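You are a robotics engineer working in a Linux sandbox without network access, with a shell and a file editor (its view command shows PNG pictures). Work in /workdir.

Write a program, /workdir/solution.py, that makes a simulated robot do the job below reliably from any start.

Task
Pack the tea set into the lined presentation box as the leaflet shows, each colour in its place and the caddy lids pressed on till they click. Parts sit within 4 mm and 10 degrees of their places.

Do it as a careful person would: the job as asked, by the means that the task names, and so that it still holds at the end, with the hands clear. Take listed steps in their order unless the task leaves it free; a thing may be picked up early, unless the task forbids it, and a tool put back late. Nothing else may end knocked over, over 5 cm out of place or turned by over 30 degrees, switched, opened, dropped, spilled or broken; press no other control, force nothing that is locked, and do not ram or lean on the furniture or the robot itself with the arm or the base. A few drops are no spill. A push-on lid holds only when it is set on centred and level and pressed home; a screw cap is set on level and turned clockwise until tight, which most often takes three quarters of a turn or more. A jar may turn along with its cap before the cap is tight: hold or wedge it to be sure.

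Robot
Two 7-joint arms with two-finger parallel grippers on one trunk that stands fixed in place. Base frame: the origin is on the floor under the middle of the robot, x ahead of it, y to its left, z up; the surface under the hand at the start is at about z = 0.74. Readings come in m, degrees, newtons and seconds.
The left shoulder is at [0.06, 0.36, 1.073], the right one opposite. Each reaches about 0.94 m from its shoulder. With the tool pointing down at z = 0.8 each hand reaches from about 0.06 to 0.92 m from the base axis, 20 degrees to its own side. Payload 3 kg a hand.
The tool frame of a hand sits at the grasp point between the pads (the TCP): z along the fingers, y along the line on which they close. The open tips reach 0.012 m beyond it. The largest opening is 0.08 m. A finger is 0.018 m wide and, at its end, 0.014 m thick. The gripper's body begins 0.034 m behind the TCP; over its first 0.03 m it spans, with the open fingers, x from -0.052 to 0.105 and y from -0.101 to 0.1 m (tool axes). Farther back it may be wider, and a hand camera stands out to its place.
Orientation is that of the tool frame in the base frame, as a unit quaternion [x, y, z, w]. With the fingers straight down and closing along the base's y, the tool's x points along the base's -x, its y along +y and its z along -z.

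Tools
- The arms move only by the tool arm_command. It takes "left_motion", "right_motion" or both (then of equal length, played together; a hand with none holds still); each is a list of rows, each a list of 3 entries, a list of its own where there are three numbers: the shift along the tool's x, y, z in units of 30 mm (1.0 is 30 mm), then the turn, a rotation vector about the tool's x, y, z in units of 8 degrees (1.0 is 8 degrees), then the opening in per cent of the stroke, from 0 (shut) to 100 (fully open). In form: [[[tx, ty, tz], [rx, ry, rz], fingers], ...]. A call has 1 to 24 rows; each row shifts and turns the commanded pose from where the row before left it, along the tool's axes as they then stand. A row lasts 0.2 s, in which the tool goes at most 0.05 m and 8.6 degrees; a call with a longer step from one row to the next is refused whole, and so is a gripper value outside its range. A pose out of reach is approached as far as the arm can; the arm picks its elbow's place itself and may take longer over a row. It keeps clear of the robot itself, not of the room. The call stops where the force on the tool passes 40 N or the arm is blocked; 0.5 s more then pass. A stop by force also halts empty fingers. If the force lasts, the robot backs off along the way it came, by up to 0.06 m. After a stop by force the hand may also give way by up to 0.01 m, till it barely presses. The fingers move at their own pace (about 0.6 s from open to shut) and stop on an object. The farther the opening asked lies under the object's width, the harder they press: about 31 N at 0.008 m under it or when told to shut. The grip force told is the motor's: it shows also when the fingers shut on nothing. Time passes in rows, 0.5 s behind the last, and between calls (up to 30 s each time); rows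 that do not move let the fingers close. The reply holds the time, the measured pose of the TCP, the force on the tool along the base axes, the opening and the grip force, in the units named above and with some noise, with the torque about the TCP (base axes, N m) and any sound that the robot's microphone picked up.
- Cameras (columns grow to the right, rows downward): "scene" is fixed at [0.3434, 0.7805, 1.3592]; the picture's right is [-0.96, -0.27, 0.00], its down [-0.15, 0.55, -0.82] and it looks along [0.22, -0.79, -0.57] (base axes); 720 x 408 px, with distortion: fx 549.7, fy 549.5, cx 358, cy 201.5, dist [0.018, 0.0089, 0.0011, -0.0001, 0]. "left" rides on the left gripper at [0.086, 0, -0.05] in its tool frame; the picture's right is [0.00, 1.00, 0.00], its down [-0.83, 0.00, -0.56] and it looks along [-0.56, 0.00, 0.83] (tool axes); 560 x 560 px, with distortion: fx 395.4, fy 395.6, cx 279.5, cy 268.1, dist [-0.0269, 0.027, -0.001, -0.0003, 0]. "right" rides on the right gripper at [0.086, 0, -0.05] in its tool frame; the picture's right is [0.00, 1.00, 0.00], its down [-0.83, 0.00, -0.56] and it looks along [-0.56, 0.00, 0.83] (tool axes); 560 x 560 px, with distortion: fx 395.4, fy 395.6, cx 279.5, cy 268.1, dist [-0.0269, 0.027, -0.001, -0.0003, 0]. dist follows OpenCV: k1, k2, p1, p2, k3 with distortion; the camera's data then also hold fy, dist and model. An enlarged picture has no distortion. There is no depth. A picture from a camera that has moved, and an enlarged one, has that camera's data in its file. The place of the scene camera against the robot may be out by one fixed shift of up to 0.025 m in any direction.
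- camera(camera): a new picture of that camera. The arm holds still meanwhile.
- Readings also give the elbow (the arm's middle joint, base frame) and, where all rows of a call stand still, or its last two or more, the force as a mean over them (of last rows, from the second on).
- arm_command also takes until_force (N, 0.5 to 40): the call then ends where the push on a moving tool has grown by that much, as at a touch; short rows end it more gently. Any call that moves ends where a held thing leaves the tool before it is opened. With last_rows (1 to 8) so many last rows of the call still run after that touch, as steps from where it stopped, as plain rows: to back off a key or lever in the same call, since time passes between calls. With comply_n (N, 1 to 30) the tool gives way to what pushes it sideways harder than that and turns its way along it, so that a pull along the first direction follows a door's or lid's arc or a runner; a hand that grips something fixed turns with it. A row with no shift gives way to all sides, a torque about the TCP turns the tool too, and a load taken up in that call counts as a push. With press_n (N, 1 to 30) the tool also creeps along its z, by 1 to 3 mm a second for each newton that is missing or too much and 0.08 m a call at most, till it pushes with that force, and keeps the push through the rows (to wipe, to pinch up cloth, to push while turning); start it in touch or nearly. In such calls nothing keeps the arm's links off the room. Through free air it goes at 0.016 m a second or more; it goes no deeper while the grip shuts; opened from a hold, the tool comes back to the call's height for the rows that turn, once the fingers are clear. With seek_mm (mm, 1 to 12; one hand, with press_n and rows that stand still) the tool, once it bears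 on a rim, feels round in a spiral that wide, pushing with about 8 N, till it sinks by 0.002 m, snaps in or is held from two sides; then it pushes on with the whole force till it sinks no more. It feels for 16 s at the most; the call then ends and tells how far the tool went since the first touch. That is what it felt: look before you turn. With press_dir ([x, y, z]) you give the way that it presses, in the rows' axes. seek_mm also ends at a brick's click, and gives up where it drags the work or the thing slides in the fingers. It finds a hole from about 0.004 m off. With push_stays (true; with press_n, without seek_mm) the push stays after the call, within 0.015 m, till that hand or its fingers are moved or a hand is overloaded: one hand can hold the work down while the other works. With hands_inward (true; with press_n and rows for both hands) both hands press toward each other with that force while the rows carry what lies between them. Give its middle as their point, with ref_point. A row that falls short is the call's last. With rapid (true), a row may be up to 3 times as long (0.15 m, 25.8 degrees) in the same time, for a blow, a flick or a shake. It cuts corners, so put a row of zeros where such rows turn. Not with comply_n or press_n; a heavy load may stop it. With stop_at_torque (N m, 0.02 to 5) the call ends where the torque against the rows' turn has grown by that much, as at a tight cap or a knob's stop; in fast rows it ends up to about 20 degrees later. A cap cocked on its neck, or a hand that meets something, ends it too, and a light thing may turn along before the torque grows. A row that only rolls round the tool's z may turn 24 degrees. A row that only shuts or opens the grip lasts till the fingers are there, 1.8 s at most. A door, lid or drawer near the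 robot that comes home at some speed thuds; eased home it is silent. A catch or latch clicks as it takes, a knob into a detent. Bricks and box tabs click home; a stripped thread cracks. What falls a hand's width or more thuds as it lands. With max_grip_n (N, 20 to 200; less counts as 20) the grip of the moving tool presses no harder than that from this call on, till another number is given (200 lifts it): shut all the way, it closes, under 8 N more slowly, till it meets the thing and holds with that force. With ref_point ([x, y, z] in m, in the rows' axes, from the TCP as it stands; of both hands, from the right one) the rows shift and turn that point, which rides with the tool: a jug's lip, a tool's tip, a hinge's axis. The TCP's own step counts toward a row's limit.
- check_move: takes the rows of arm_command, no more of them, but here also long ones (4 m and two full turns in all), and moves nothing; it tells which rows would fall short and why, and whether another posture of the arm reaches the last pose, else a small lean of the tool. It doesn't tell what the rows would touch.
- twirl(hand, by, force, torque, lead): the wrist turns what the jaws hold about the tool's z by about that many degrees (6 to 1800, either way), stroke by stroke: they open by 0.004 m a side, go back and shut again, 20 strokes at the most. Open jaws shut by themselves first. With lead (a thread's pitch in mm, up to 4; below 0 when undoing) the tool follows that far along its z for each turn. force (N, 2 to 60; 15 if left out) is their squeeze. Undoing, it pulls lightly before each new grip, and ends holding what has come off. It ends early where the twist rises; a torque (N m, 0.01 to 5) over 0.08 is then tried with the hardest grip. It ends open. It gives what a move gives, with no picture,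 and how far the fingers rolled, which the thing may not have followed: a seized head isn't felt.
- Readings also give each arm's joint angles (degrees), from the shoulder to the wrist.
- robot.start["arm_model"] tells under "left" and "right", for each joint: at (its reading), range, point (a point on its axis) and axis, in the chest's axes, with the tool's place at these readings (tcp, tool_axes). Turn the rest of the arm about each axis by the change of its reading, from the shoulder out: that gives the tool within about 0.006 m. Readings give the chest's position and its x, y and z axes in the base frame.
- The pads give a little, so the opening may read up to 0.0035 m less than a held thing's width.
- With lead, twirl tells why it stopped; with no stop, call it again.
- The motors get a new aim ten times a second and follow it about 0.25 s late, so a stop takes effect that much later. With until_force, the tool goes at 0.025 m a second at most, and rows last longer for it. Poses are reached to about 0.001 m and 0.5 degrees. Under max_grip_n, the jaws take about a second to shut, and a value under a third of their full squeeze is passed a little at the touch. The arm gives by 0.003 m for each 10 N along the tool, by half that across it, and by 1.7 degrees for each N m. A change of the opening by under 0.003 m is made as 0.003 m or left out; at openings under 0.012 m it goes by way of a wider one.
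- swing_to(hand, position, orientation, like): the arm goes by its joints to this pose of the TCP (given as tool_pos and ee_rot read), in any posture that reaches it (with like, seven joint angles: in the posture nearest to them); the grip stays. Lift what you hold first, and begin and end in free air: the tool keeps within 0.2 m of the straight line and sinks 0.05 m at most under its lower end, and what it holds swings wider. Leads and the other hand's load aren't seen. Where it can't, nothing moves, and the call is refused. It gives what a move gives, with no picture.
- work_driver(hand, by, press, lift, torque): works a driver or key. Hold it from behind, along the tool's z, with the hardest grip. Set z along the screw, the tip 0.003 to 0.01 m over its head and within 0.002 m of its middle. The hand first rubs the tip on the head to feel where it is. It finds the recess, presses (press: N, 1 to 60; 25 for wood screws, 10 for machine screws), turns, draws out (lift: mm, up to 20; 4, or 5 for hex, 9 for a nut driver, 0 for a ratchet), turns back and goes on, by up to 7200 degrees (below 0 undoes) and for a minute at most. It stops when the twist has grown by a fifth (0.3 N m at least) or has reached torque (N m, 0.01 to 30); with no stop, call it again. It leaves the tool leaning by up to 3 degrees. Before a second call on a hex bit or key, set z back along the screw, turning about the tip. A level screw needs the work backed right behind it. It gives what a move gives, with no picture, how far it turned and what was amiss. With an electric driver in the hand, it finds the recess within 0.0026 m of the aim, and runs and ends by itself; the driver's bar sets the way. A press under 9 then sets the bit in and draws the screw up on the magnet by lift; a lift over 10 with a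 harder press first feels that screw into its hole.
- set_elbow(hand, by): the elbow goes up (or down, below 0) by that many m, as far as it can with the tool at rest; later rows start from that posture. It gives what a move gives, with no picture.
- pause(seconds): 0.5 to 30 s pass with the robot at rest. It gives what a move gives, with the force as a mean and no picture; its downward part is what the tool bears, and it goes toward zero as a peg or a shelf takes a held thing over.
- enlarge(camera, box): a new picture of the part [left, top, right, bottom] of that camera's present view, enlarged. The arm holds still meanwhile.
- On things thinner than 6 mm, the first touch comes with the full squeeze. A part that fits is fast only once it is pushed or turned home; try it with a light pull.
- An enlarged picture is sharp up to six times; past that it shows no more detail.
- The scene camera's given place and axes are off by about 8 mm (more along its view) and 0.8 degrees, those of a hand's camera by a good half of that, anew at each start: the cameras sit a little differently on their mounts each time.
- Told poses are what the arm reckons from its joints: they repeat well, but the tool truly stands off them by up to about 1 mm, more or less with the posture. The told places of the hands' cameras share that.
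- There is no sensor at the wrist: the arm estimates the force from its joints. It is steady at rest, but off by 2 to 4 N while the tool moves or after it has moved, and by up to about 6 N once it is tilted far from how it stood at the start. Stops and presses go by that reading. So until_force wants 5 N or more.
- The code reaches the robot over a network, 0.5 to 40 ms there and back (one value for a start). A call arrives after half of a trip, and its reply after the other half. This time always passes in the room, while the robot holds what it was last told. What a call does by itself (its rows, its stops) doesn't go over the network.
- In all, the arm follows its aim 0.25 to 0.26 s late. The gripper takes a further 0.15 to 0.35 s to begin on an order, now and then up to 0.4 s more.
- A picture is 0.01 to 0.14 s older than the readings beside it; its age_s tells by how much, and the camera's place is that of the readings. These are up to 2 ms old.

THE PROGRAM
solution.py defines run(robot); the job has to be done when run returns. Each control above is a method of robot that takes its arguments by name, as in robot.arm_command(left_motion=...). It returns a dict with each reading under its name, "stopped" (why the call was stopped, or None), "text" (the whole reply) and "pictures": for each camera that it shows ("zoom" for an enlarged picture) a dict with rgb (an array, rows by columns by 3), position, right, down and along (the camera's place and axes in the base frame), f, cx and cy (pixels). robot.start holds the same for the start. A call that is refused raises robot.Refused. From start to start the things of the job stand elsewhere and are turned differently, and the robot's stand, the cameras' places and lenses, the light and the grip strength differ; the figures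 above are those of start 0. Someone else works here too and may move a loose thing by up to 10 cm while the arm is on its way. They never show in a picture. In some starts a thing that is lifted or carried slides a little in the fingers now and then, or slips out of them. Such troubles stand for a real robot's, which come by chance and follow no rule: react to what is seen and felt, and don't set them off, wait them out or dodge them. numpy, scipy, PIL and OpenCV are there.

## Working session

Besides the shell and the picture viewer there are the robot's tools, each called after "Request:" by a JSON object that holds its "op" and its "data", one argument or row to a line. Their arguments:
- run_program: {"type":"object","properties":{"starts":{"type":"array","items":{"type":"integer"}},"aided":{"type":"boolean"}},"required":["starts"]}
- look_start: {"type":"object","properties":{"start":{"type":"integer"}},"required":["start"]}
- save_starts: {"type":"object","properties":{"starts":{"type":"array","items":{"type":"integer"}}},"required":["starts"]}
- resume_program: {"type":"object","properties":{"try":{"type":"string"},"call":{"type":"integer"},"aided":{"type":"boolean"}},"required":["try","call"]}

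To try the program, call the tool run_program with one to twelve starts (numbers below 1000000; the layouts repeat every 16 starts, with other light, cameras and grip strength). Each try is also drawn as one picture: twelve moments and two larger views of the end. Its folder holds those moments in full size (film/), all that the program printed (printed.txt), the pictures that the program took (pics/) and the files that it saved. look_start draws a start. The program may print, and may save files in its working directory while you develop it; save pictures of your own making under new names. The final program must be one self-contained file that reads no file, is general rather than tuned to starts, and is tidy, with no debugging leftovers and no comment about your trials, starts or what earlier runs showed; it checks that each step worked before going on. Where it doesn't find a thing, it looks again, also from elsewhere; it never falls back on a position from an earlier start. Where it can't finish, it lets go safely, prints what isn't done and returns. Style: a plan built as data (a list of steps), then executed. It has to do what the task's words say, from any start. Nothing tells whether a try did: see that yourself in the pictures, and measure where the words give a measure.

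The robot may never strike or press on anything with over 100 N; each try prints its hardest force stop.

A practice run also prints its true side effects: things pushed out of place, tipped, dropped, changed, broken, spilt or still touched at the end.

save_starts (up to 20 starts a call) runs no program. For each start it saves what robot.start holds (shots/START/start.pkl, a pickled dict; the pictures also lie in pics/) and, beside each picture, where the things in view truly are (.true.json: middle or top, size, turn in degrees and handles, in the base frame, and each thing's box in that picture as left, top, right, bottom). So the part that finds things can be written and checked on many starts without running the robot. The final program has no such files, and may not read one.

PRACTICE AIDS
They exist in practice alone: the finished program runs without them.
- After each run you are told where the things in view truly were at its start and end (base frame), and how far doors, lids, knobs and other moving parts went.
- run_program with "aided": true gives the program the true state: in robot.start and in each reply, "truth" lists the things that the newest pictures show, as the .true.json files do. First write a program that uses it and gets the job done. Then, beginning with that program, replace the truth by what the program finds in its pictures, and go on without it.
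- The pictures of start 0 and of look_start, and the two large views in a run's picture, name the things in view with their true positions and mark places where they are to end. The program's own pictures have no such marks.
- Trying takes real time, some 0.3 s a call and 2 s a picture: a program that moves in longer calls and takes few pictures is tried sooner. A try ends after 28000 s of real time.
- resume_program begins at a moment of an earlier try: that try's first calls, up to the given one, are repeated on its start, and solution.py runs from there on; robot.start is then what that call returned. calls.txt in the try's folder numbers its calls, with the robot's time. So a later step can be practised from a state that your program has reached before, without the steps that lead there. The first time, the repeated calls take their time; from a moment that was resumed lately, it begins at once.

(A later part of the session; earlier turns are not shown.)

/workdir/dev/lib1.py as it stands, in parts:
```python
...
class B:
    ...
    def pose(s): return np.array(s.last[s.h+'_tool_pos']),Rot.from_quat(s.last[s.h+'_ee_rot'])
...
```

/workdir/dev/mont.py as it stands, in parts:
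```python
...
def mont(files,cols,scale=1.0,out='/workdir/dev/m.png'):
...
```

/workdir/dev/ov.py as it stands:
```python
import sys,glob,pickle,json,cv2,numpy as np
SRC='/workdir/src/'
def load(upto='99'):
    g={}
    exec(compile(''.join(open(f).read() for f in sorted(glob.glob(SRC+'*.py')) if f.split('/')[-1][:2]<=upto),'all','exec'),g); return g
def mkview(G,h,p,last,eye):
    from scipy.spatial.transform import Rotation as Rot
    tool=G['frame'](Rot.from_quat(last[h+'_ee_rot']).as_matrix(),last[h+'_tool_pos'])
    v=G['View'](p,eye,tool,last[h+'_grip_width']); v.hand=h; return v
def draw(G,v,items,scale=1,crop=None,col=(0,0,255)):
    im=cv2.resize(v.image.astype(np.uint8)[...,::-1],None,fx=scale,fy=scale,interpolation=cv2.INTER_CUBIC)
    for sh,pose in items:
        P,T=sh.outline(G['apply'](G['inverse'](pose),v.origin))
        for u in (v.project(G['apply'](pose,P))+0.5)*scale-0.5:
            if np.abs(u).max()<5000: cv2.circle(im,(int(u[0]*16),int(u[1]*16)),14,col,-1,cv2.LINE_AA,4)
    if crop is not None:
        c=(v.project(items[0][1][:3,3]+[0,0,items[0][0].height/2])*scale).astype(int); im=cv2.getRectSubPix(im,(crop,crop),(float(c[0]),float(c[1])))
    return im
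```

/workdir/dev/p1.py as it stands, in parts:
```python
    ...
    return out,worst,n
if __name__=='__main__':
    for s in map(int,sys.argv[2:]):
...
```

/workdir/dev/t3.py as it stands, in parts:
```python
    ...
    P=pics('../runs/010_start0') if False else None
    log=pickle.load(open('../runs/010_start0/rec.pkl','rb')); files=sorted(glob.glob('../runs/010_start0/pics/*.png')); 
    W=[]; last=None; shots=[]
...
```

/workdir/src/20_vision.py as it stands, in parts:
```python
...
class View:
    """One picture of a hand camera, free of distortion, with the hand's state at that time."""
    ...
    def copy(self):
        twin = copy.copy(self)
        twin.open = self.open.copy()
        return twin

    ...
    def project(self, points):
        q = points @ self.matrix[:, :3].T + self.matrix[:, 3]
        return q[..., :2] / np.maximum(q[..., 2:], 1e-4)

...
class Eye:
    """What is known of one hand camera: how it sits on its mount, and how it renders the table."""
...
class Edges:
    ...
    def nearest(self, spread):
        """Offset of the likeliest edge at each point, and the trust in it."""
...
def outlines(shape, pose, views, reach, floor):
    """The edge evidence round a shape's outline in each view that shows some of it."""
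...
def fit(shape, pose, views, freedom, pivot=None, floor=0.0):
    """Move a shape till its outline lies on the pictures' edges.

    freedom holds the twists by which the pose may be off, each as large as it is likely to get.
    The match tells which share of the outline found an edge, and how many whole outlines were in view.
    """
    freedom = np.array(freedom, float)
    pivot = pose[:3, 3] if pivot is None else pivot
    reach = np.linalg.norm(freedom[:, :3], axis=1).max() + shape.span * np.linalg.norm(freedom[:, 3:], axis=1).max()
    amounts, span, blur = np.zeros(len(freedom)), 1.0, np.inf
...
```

View /workdir/runs/011_start9/film.png

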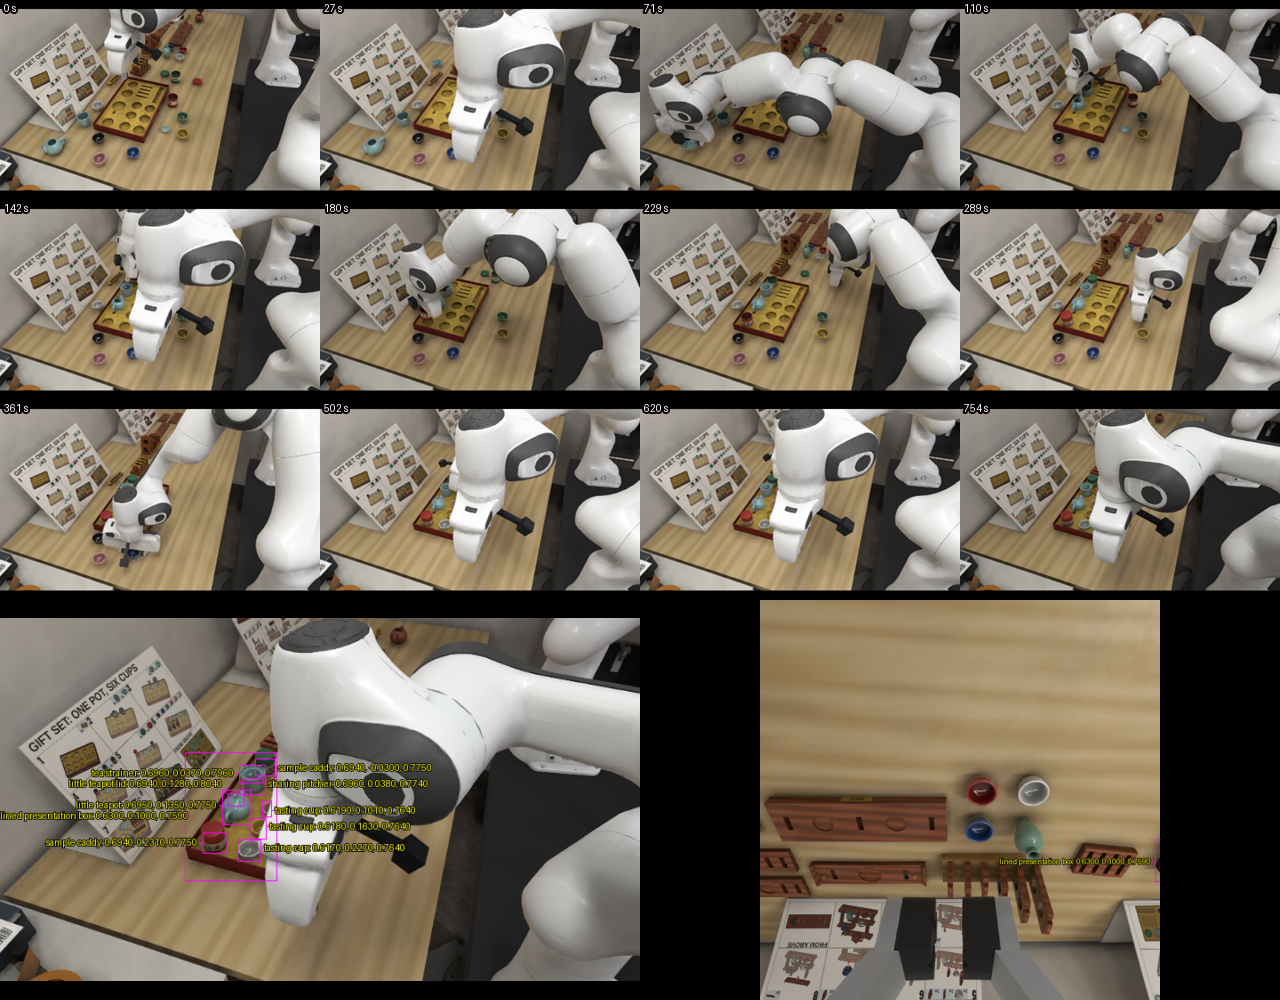

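```bash
cd /workdir/runs/011_start9; grep -n "CHOOSE\|TROUBLE\|TEXT\|EARLY" log.txt | cut -c1-150 | tail -32; awk '/CHOOSE red lid/,/CHOOSE green lid/' log.txt | cut -c1-150 | tail -14; awk '/CHOOSE coaster/,/TROUBLE/' log.txt | grep -v "move\|seat price" | cut -c1-140 | head -90
```

```text
16:  27   38.1 == CHOOSE teapot left direct price 2.5 [0.831, 0.404, 0.768] [96.0, -0.0, 0.0] open 78.8  0.3s
39:  45   89.3 == CHOOSE pitcher left direct price 7.1 [0.796, 0.249, 0.791] [-35.0, -0.0, 0.0] open 67.5  0.3s
59:  58  111.7 == CHOOSE strainer right direct price 5.2 [0.858, -0.187, 0.766] [40.0, 14.0, 0.0] open 74.0  0.2s
81:  73  141.7 == CHOOSE pot lid left direct price 0.8 [0.462, 0.175, 0.768] [-5.0, -0.0, 0.0] open 25.6  0.0s
102:  87  165.8 == CHOOSE red caddy left direct price 1.1 [0.476, 0.018, 0.782] [10.0, -0.0, 0.0] open 64.0  0.0s
120: 100  188.9 == CHOOSE green caddy right direct price 1.2 [0.511, -0.155, 0.782] [0.0, -0.0, 0.0] open 64.0  0.0s
139: 114  215.5 == CHOOSE red lid left direct price 1.4 [0.401, -0.173, 0.759] [-0.0, -0.0, 0.0] open 64.4  0.0s
155: 126  243.5    TEXT heard: snap
161: 130  248.6 == CHOOSE green lid right direct price 0.7 [0.579, -0.186, 0.759] [0.0, -0.0, 0.0] open 64.4  0.0s
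179: 142  272.4    TEXT heard: snap
185: 146  277.9 == CHOOSE green cup left direct price 3.4 [0.409, 0.096, 0.77] [-0.0, -0.0, 0.0] open 66.0  0.4s
206: 160  305.8 == CHOOSE white cup left direct price 2.4 [0.787, 0.151, 0.769] [-30.0, -7.0, 0.0] open 66.0  0.2s
227: 174  330.9 == CHOOSE yellow cup left direct price 2.0 [0.384, 0.187, 0.771] [-60.0, -7.0, -0.0] open 66.0  0.2s
247: 187  353.6 == CHOOSE blue cup left direct price 5.4 [0.535, 0.334, 0.77] [-80.0, -0.0, 0.0] open 66.0  0.3s
272: 202  381.5 == CHOOSE pink cup left direct price 1.4 [0.641, 0.396, 0.77] [60.0, -0.0, 0.0] open 66.0  0.0s
292: 215  405.1 == CHOOSE black cup left direct price 1.8 [0.691, 0.314, 0.768] [60.0, -0.0, 0.0] open 66.0  0.1s
313: 229  429.6 == CHOOSE scoop right direct price 5.3 [0.798, -0.11, 0.764] [81.0, 7.0, -0.0] open 30.0  0.8s
333: 244  458.9 == CHOOSE coaster 2 right direct price 5.6 [0.716, -0.197, 0.797] [172.0, -0.0, 0.0] open 10.6  0.2s
355: 259  486.9 == CHOOSE coaster 1 right direct price 4.5 [0.712, -0.222, 0.799] [171.0, -14.0, -0.0] open 17.0  0.2s
373: 272  509.7 == CHOOSE coaster 3 right direct price 6.1 [0.719, -0.172, 0.795] [81.0, -0.0, 0.0] open 70.0  0.2s
426: 303  562.8 !! TROUBLE the coaster 3 did not go in
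427: 303  562.8 == CHOOSE coaster 3 right direct price 2.1 [0.405, -0.03, 0.792] [170.0, -0.0, 0.0] open 17.0  0.1s
445: 316  585.7 == CHOOSE coaster 4 right direct price 2.1 [0.722, -0.148, 0.797] [172.0, -0.0, 0.0] open 17.0  0.0s
492: 347  636.1 !! TROUBLE the coaster 4 did not go in
493: 347  636.1 == CHOOSE coaster 4 right direct price 1.5 [0.405, -0.03, 0.792] [170.0, -0.0, 0.0] open 17.0  0.0s
558: 383  694.2 !! TROUBLE the coaster 2 does not sit right
566: 390  709.4 !! TROUBLE there is no way to take the coaster 2
572: 397  724.2 !! TROUBLE there is no way to take the coaster 2
 121  232.1   seat price 0.9 open 58.4 drop 0.0
 122  236.4     l move n19  z 108.2 err [1.1, -1.3, -0.1] 0.3deg w 44.3 F [-0.3, -0.2, -0.8] q [-18.0, 39.0, 33.0, 104.0, -29.0, 45.0, 29.0]
 123  236.4       fit CADDY_LID pic [123] score 0.88 seen 0.63 held d[-1.8, -0.2, -0.0] r[-0.0, 1.6, -0.0]
 123  236.4       fit CADDY pic [123] score 0.95 seen 0.60 d[1.3, -1.0, -0.3] r[0.0, 0.0, 0.0]
 123  236.4   seat price 0.0 open 58.4 drop 0.0
 124  238.2     l feel n6  z 86.1 err [-0.0, 0.2, 0.1] 0.4deg w 44.3 F [0.3, -0.7, -0.8] q 
 125  240.6     l feel n8 STOP z 74.7 err [0.4, 0.2, 3.2] 0.3deg w 44.3 F [1.3, -0.6, 1.3] q 
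 126  243.5    TEXT heard: snap
 126  243.5     l feel n12  z 73.0 err [0.8, 0.1, 9.3] 0.4deg w 44.3 F [-2.4, 0.7, 18.2] q 
 127  245.4     l move n1  z 73.1 err [-0.2, 0.1, 0.1] 0.0deg w 58.2 F [1.2, -1.5, 0.4] q 
 128  247.5     l move n8  z 133.9 err [-0.8, 0.0, -9.2] 0.0deg w 58.2 F [0.6, -1.6, 0.0] q 
 129  248.6     l move n3  z 143.3 err [0.0, 0.1, 0.2] 0.0deg w 58.2 F [0.0, -0.3, -0.7] q 
 130  248.6       fit CADDY_LID pic [130] score 0.70 seen 1.00 d[0.2, 0.3, -0.8] r[0.0, 0.0, 0.0]
 130  248.6 == CHOOSE green lid right direct price 0.7 [0.579, -0.186, 0.759] [0.0, -0.0, 0.0] open 64.4  0.0s
 244  458.9 == CHOOSE coaster 2 right direct price 5.6 [0.716, -0.197, 0.797] [172.0, -0.0, 0.0] open 10.6  0.2s
 246  463.2       fit COASTER pic [246] score 0.95 seen 1.00 d[1.1, 0.4, 0.0] r[0.0, 0.0, 0.6]
 248  466.8       fit COASTER pic [248] score 0.58 seen 0.88 d[-1.4, -1.2, 0.0] r[0.0, 0.0, 0.2]
 248  466.8   final coaster 2 right direct price 5.6 [0.716, -0.197, 0.795] [82.0, -0.0, 0.0] open 70.0  0.3s
 249  469.5     r feel n10  z 81.9 err [-0.4, 0.7, 0.9] 0.2deg w 70.4 F [0.0, 0.1, 0.6] q 
 250  472.0     r feel n10  z 54.4 err [-0.1, -0.0, -0.6] 0.2deg w 70.4 F [0.6, 0.6, 1.4] q 
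 254  478.3       fit COASTER pic [254] score 0.83 seen 0.73 held d[-1.5, -0.7, 0.4] r[-0.0, -0.8, 0.0]
 254  478.3       fit COASTER pic [254] score 0.75 seen 0.75 held d[-4.4, -0.7, 1.6] r[0.0, 5.3, -0.0]
 254  478.3       fit COASTER pic [254] score 0.75 seen 0.75 held d[-4.5, -0.7, 1.6] r[0.0, 5.3, -0.0]
 254  478.3       fit BOX pic [254] score 1.00 seen 0.19 d[0.5, 0.1, -0.0] r[0.0, 0.0, 0.0]
 255  480.1     r feel n6  z 80.2 err [0.3, 0.1, -0.2] 0.3deg w 53.1 F [-0.8, 0.4, 1.4] q 
 256  483.0     r feel n12  z 59.7 err [-0.5, 0.5, 1.8] 0.4deg w 53.1 F [-0.5, 2.2, 3.5] q 
 259  486.9       fit COASTER pic [259] score 0.75 seen 1.00 d[0.6, 0.7, -1.0] r[0.0, 0.0, -0.6]
 259  486.9 == CHOOSE coaster 1 right direct price 4.5 [0.712, -0.222, 0.799] [171.0, -14.0, -0.0] open 17.0  0.2s
 261  490.4       fit COASTER pic [261] score 0.89 seen 1.00 d[0.8, -0.2, 0.0] r[0.0, 0.0, 0.7]
 261  490.4   final coaster 1 right direct price 3.8 [0.713, -0.221, 0.799] [172.0, -14.0, -0.0] open 17.0  0.1s
 262  493.0     r feel n10  z 84.9 err [0.6, 0.3, 0.1] 0.2deg w 16.8 F [-0.4, -0.6, 0.3] q 
 263  495.5     r feel n10  z 58.3 err [0.0, -0.2, -0.5] 0.4deg w 16.8 F [-1.0, -0.5, 0.6] q 
 267  501.7       fit COASTER pic [267] score 0.88 seen 0.54 held d[0.2, -0.0, -0.1] r[0.0, -1.1, 0.0]
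 267  501.7       fit BOX pic [267] score 0.98 seen 0.15 d[-0.5, 0.3, 0.8] r[0.0, 0.0, -0.1]
 268  503.5     r feel n6  z 84.7 err [-0.1, 0.7, 0.3] 0.3deg w 6.1 F [-0.4, 0.3, -0.1] q 
 269  506.4     r feel n12  z 63.7 err [0.4, -0.6, 1.8] 0.3deg w 6.1 F [-0.5, -0.3, 3.4] q 
 272  509.7       fit COASTER pic [272] score 0.87 seen 1.00 d[-0.1, -0.5, -0.4] r[0.0, 0.0, -0.4]
 272  509.7 == CHOOSE coaster 3 right direct price 6.1 [0.719, -0.172, 0.795] [81.0, -0.0, 0.0] open 70.0  0.2s
 274  513.6       fit COASTER pic [274] score 0.55 seen 1.00 d[0.0, -0.4, 0.0] r[0.0, 0.0, -0.9]
 274  513.6   final coaster 3 right direct price 5.3 [0.72, -0.172, 0.795] [80.0, -0.0, 0.0] open 70.0  0.2s
 275  516.3     r feel n10  z 81.1 err [-0.6, -0.2, 0.1] 0.2deg w 69.8 F [0.1, 0.9, 0.0] q 
 276  518.8     r feel n10  z 55.3 err [-0.1, 0.4, 0.3] 0.3deg w 69.8 F [-0.7, 0.8, 0.9] q 
 280  525.0       fit COASTER pic [280] score 0.74 seen 0.74 held d[-1.4, -0.3, 1.4] r[-0.0, 0.0, -0.0]
 280  525.0       fit COASTER pic [280] score 0.74 seen 0.74 held d[-1.5, -0.3, 1.4] r[0.0, 0.2, -0.0]
 280  525.0       fit COASTER pic [280] score 0.67 seen 0.74 held d[-3.3, -0.4, -0.5] r[0.0, 4.1, -0.0]
 280  525.0       fit BOX pic [280] score 0.99 seen 0.14 d[0.7, -0.5, -0.0] r[0.0, 0.0, 0.1]
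 281  526.8     r feel n6  z 80.4 err [0.4, 0.2, -1.0] 0.4deg w 53.1 F [0.1, -0.2, -0.1] q 
 282  528.8     r feel n12 STOP z 74.2 err [0.7, 0.4, 15.3] 0.5deg w 53.1 F [-0.3, -0.6, 1.5] q 
 285  532.2       fit COASTER pic [285] score 0.73 seen 0.73 held d[-0.3, 0.2, -0.2] r[0.0, 0.1, -0.0]
 285  532.2       fit COASTER pic [285] score 0.73 seen 0.73 held d[-0.3, 0.2, -0.2] r[-0.0, 0.1, 0.0]
 285  532.2       fit COASTER pic [285] score 0.63 seen 0.74 held d[-2.5, 0.2, -2.1] r[-0.0, 4.2, -0.0]
 285  532.2       fit BOX pic [285] score 0.99 seen 0.13 d[-0.1, -0.3, 0.1] r[0.0, 0.0, 0.0]
 286  534.0     r feel n6  z 81.5 err [0.5, -0.0, 0.3] 0.3deg w 53.1 F [-0.2, 0.6, 0.0] q 
 287  536.0     r feel n12 STOP z 74.4 err [-0.1, -0.3, 15.7] 0.3deg w 53.1 F [0.0, 0.7, 1.1] q 
 290  539.4       fit COASTER pic [290] score 0.77 seen 0.74 held d[0.1, -0.1, 0.2] r[0.0, 0.1, -0.0]
 290  539.4       fit COASTER pic [290] score 0.77 seen 0.74 held d[0.1, -0.1, 0.2] r[0.0, 0.0, -0.0]
 290  539.4       fit COASTER pic [290] score 0.58 seen 0.73 held d[-4.9, -0.2, -3.7] r[0.0, 10.1, -0.0]
 290  539.4       fit BOX pic [290] score 0.99 seen 0.12 d[-0.1, 0.4, -0.0] r[0.0, 0.0, -0.0]
 291  541.2     r feel n6  z 81.9 err [-0.2, -0.4, 0.6] 0.2deg w 53.1 F [-0.5, 0.2, -0.5] q 
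 292  543.3     r feel n13 STOP z 74.2 err [0.5, 0.0, 15.4] 0.4deg w 53.1 F [0.6, -0.1, 0.8] q 
 295  546.7       fit COASTER pic [295] score 0.78 seen 0.74 held d[-0.1, 0.1, 0.1] r[0.0, 0.1, -0.0]
 295  546.7       fit COASTER pic [295] score 0.78 seen 0.74 held d[-0.1, 0.1, 0.1] r[0.0, 0.1, 0.0]
 295  546.7       fit COASTER pic [295] score 0.57 seen 0.73 held d[-6.7, -0.1, -3.2] r[0.0, 11.7, -0.0]
 295  546.7       fit BOX pic [295] score 1.00 seen 0.12 d[-0.0, -0.1, 0.0] r[0.0, 0.0, -0.0]
 296  548.5     r feel n6  z 81.4 err [-0.0, -0.1, -0.1] 0.4deg w 53.1 F [-0.4, 0.1, -0.3] q 
 297  550.5     r feel n12 STOP z 74.3 err [0.6, 0.3, 15.3] 0.3deg w 53.1 F [0.1, -0.4, 0.7] q 
 300  557.5     r feel n9  z 65.6 err [0.2, 0.2, 0.1] 0.2deg w 53.1 F [-0.6, -0.8, -0.2] q 
 301  559.7     r feel n8 STOP z 50.5 err [0.4, 0.3, 2.0] 0.0deg w 53.1 F [-0.1, -0.7, -0.2] q 
 303  562.8 !! TROUBLE the coaster 3 did not go in
 303  562.8 == CHOOSE coaster 3 right direct price 2.1 [0.405, -0.03, 0.792] [170.0, -0.0, 0.0] open 17.0  0.1s
 305  566.3       fit COASTER pic [305] score 0.85 seen 1.00 d[-0.7, 0.4, 0.0] r[0.0, 0.0, 1.1]
 305  566.3   final coaster 3 right direct price 1.5 [0.404, -0.031, 0.792] [171.0, -0.0, 0.0] open 17.0  0.1s
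 306  568.9     r feel n10  z 78.1 err [0.1, 0.2, 0.1] 0.5deg w 17.1 F [-0.2, 0.0, 0.3] q 
 307  571.4     r feel n10  z 51.0 err [-0.2, -0.5, -1.0] 0.4deg w 17.1 F [0.8, 0.8, -0.1] q 
 311  577.3       fit COASTER pic [311] score 0.89 seen 0.49 held d[0.7, -0.4, -0.3] r[0.0, -0.6, 0.0]
 311  577.3       fit BOX pic [311] score 0.99 seen 0.12 d[-0.9, 0.3, 0.2] r[0.0, 0.0, 0.0]
 312  579.1     r feel n6  z 82.0 err [0.7, -0.1, 0.1] 0.4deg w 6.2 F [0.0, -0.3, 0.3] q 
 313  582.0     r feel n12  z 61.1 err [-0.1, 0.6, 1.7] 0.5deg w 6.2 F [-0.9, -0.6, 5.3] q 
 316  585.7       fit COASTER pic [316] score 0.86 seen 1.00 d[0.5, -0.8, 1.1] r[0.0, 0.0, -0.4]
 316  585.7 == CHOOSE coaster 4 right direct price 2.1 [0.722, -0.148, 0.797] [172.0, -0.0, 0.0] open 17.0  0.0s
 318  587.5       fit COASTER pic [318] score 0.95 seen 1.00 d[1.1, -0.6, 0.0] r[0.0, 0.0, 0.4]
 318  587.5   final coaster 4 right direct price 1.5 [0.723, -0.146, 0.797] [172.0, -0.0, 0.0] open 17.0  0.1s
 319  590.1     r feel n10  z 83.4 err [-0.2, 0.4, 0.4] 0.0deg w 17.4 F [-0.2, 0.2, 0.3] q 
 320  592.6     r feel n10  z 57.0 err [0.2, -0.1, 0.0] 0.0deg w 17.4 F [-0.3, 0.3, 0.4] q 
 324  598.1       fit COASTER pic [324] score 0.87 seen 0.54 held d[-1.2, -0.3, 1.1] r[-0.0, -1.1, -0.0]
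 324  598.1       fit BOX pic [324] score 0.95 seen 0.12 d[0.1, 0.0, -0.1] r[0.0, 0.0, 0.0]
 325  599.9     r feel n6  z 83.7 err [-0.2, 0.0, 0.7] 0.4deg w 6.2 F [-0.8, 0.2, -0.2] q 
 326  602.0     r feel n13 STOP z 74.9 err [-0.4, -0.2, 14.4] 0.5deg w 6.2 F [-1.0, 0.4, 0.7] q 
 329  605.4       fit COASTER pic [329] score 0.84 seen 0.53 held d[0.1, 0.2, 0.1] r[-0.0, -0.6, -0.0]
 329  605.4       fit COASTER pic [329] score 0.86 seen 0.54 held d[1.3, 0.3, 0.8] r[-0.0, -3.1, -0.0]
 329  605.4       fit COASTER pic [329] score 0.85 seen 0.54 held d[1.6, 0.3, 0.9] r[-0.0, -3.6, 0.0]
 329  605.4       fit BOX pic [329] score 0.96 seen 0.11 d[0.0, -0.3, 0.1] r[0.0, 0.0, 0.0]
 330  607.2     r feel n6  z 83.4 err [0.1, -0.2, 0.1] 0.4deg w 6.2 F [-0.2, 0.1, 0.0] q 
 331  609.3     r feel n12 STOP z 74.6 err [-0.6, -0.1, 13.8] 0.4deg w 6.2 F [-0.2, 0.5, 0.6] q 
 334  612.7       fit COASTER pic [334] score 0.94 seen 0.51 held d[-0.4, -0.1, -0.4] r[0.0, 0.7, -0.0]
 334  612.7       fit BOX pic [334] score 0.93 seen 0.12 d[-0.0, 0.0, 0.1] r[0.0, 0.0, -0.0]
 335  614.5     r feel n6  z 83.9 err [0.1, 0.4, 0.9] 0.6deg w 6.2 F [-0.5, 0.2, 0.3] q 
 336  616.6     r feel n13 STOP z 74.7 err [-0.1, -0.1, 14.2] 0.3deg w 6.2 F [0.0, -0.8, -0.3] q 
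 339  620.0       fit COASTER pic [339] score 0.89 seen 0.52 held d[-0.2, 0.2, 0.3] r[-0.0, 0.0, 0.0]
 339  620.0       fit BOX pic [339] score 0.94 seen 0.12 d[0.2, 0.0, -0.1] r[0.0, 0.0, -0.0]
 340  621.8     r feel n6  z 83.3 err [-0.2, -0.2, 0.2] 0.4deg w 6.2 F [0.4, 0.7, 0.0] q 
 341  623.9     r feel n12 STOP z 74.9 err [-0.4, 0.3, 14.3] 0.2deg w 6.2 F [-0.4, 0.0, -0.1] q 
 344  630.7     r feel n8  z 67.3 err [-0.7, -0.1, 0.1] 0.4deg w 6.2 F [-1.0, 0.4, 0.5] q 
 345  632.9     r feel n8 STOP z 52.6 err [0.9, -0.0, 2.4] 0.2deg w 6.2 F [-0.8, 0.9, -1.1] q 
```

```bash
cd /workdir/dev; cat > fv.py <<'EOF'
"""view fits of a debug run:  fv.py run_dir call[:kind] ..."""
from ov import *; from mont import mont
G=load('70'); globals().update(G)
class Run:
    def __init__(s,d):
        s.d=d if d.startswith('/') else '/workdir/runs/'+d; s.log=pickle.load(open(s.d+'/rec.pkl','rb')); s.fits=pickle.load(open(s.d+'/fits.pkl','rb'))
        s.files=sorted(f for f in glob.glob(s.d+'/pics/*.png') if not f.split('/')[-1].startswith('000'))
        s.files.sort(key=lambda f:int(f.split('/')[-1].split('_')[0]))
    def view(s,rec,masked=True):
        idx,call,hand,tool,width,mount,wood,op=rec
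        p=dict(s.log[call][2]['pictures'][hand]); p['rgb']=cv2.imread(s.files[idx-1])[...,::-1].copy()
        e=Eye(); e.mount,e.wood,e.slack=mount,wood,1.5e-3; v=View(p,e,tool,width); v.call=call; v.hand=hand
        if op is not None and masked: v.open=np.unpackbits(op).reshape(v.open.shape)
        return v
    def truth(s,call): return s.log[call][2].get('truth')
def overlay(v,shape,pose,floor=0,size=420,scale=None,whole=False):
    c=v.project(pose[:3,3]+pose[:3,2]*shape.height/2); ext=2.5*max(shape.span,shape.height/1.6)*v.lens[0,0]/np.linalg.norm(v.origin-pose[:3,3])
    if whole or ext>560: c,ext=np.array([279.5,279.5]),560
    k=size/ext; M=np.array([[k,0,size/2-k*c[0]],[0,k,size/2-k*c[1]]])
    im=cv2.warpAffine((v.image*(0.65+0.35*v.open[...,None])).astype(np.uint8)[...,::-1],M,(size,size),flags=cv2.INTER_CUBIC)
    for e in outlines(shape,pose,[v],0,floor):
        off,tr=e.nearest(1.0)
        for u,o,t in zip(e.pixels@M[:,:2].T+M[:,2],off,tr):
            cv2.circle(im,(int(u[0]*16),int(u[1]*16)),18,(0,255,0) if t*np.exp(-(o/1.5)**4)>.5 else (0,0,255),-1,cv2.LINE_AA,4)
    return im
if __name__=='__main__':
    R=Run(sys.argv[1]); ims=[]
    for a in sys.argv[2:]:
        call,*k=a.split(':'); F=[f for f in R.fits if f['views'] and any(v[1]==int(call) for v in f['views']) and (not k or f['name']==k[0])]
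        for name in dict.fromkeys(f['name'] for f in F):
            f=max((f for f in F if f['name']==name),key=lambda f:f['score']); v=R.view([v for v in f['views'] if v[1]==int(call)][0])
            im=overlay(v,G[name].shape,f['out'],f['floor']); cv2.putText(im,'%s %s %.2f'%(call,name,f['score']),(4,14),0,.5,(255,255,255)); ims.append(im)
    mont(ims,4,1,'a.png')
EOF
python3 fv.py 011_start9 31 38 44 47 53 58 62 68 73 76 82:POT_LID 87
```

```text
(no output)
```

View /workdir/dev/a.png

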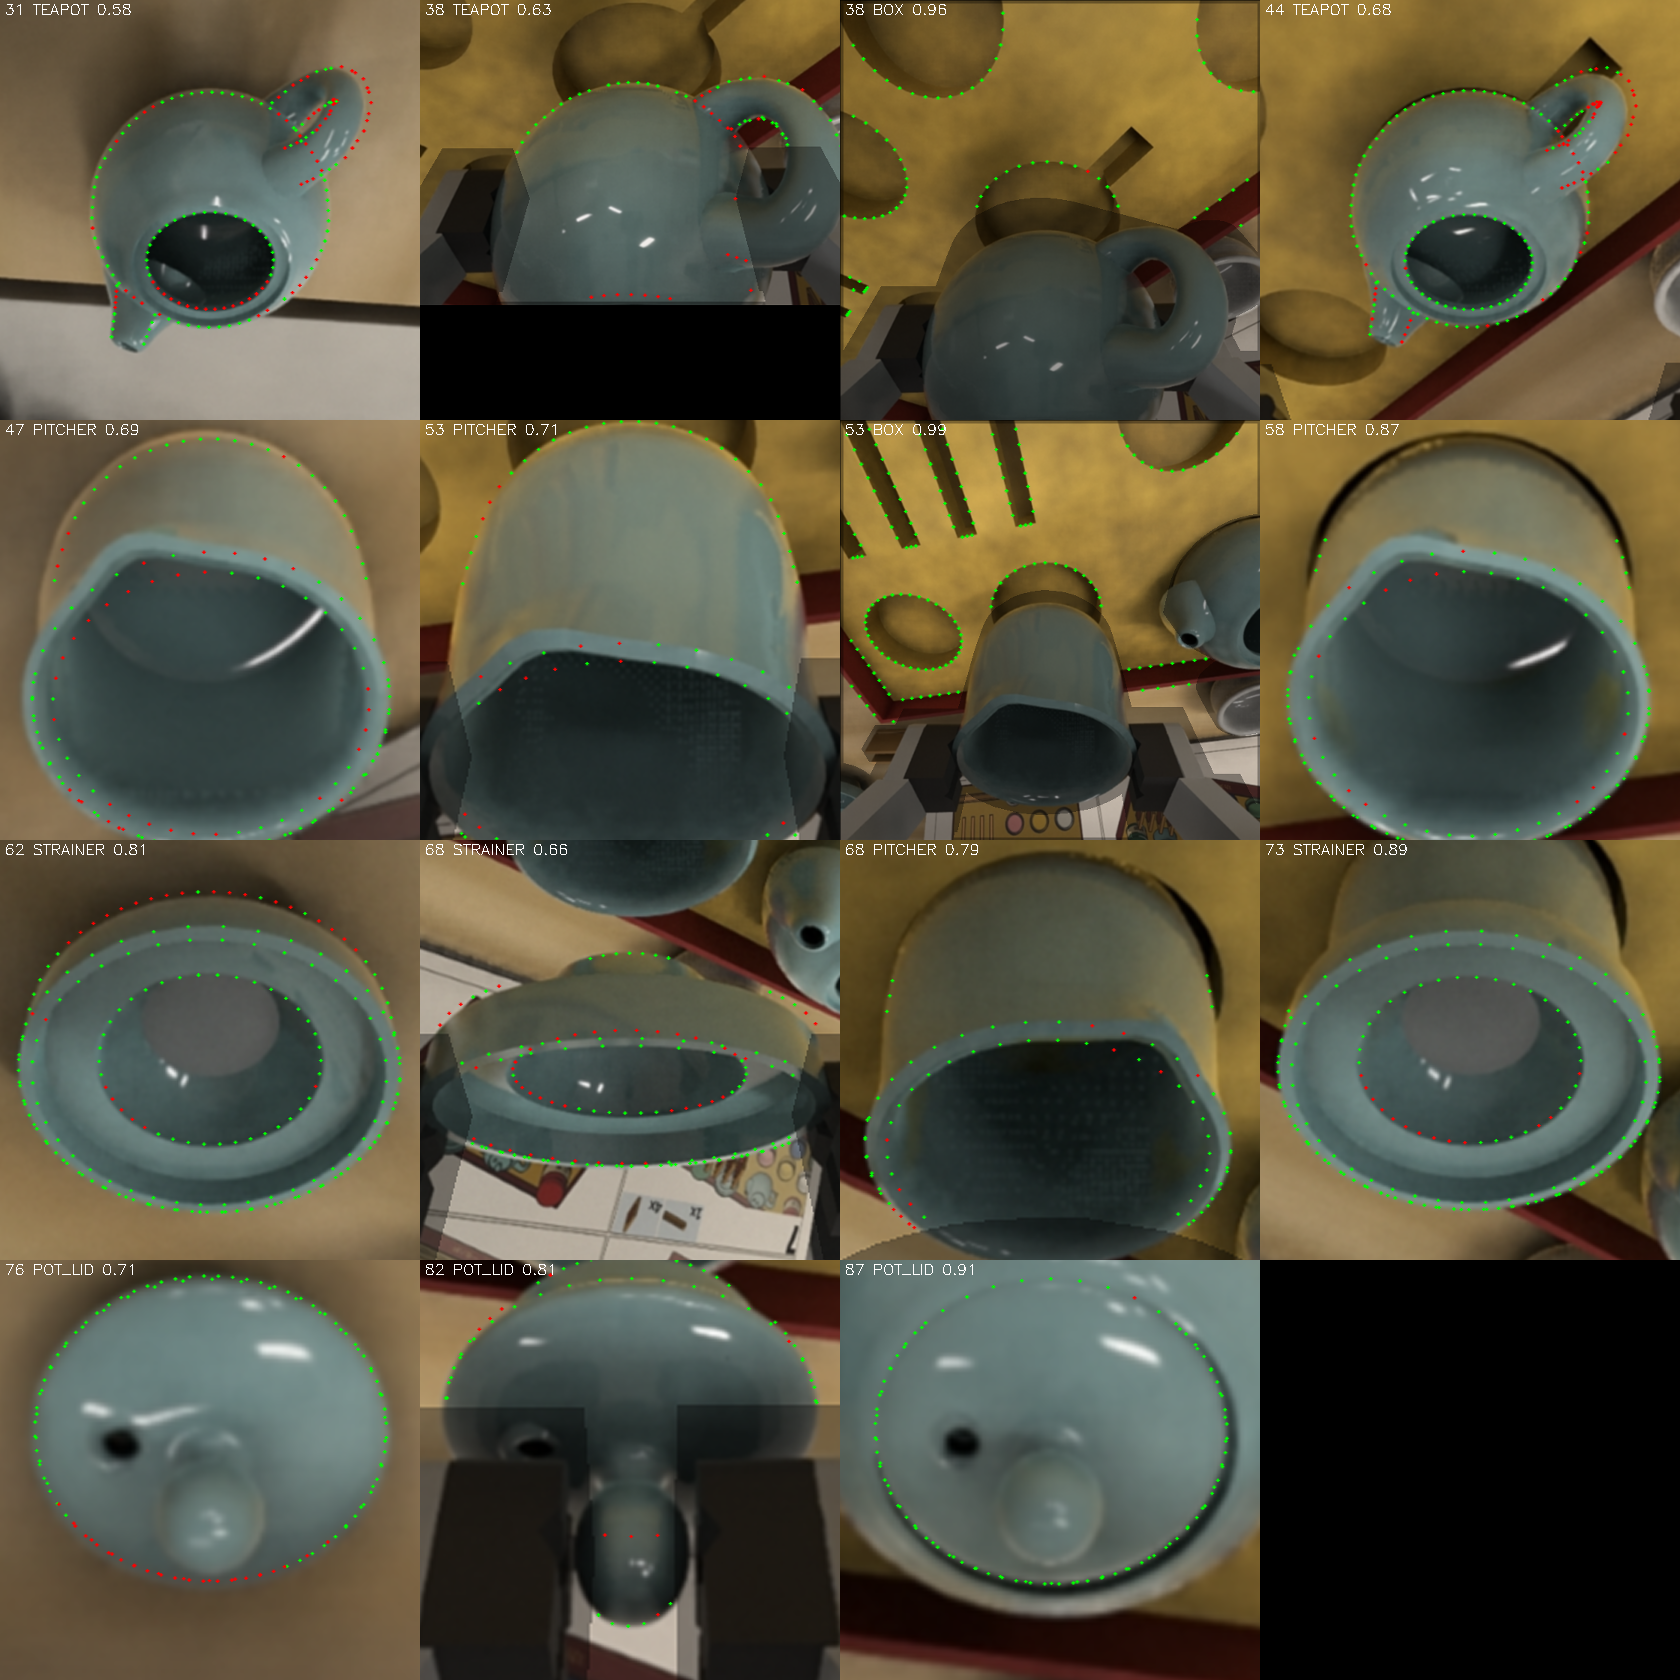

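```bash
cd /workdir; ls src dev runs; wc -l src/*
```

```text
dev:
T6.pkl
a.png
b.png
box0.npy
box0.py
box1.npy
box1.py
build.sh
c.png
cal1.py
cal6.pkl
cand0.pkl
cand8.pkl
data.py
debug.py
e1.py
e2.py
fv.py
lib0.py
lib1.py
m0.png
m1.png
m10.png
m11.png
m12.png
m13.png
m14.png
m15.png
m2.png
m3.png
m4.png
m5.png
m6.png
m7.png
m8.png
m9.png
mont.py
mosaic.py
o1.txt
o2.txt
ov.py
p1.py
prof.py
q.py
rec.py
scene0.pkl
scene1.pkl
scene10.pkl
scene11.pkl
scene12.pkl
scene13.pkl
scene14.pkl
scene15.pkl
scene2.pkl
scene3.pkl
scene4.pkl
scene5.pkl
scene6.pkl
scene7.pkl
scene8.pkl
scene9.pkl
t1.py
t2.py
t3.py
t4.py
t5.py
t6.py
t7.py
t8.py
t9.py
v0.py

runs:
002_start0
003_start0
004_start0
005_start6
006_start0
006_start1
006_start2
006_start3
006_start4
006_start5
006_start6
006_start7
007_start10
007_start11
007_start12
007_start13
007_start14
007_start15
007_start8
007_start9
008_start7
009_start0
010_start0
011_start5
011_start9

src:
00_head.py
10_shapes.py
15_set.py
20_vision.py
30_scene.py
40_reach.py
50_planner.py
60_hand.py
70_job.py
  103 src/00_head.py
  158 src/10_shapes.py
  116 src/15_set.py
  278 src/20_vision.py
  312 src/30_scene.py
  162 src/40_reach.py
  175 src/50_planner.py
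  109 src/60_hand.py
  286 src/70_job.py
 1699 total
```

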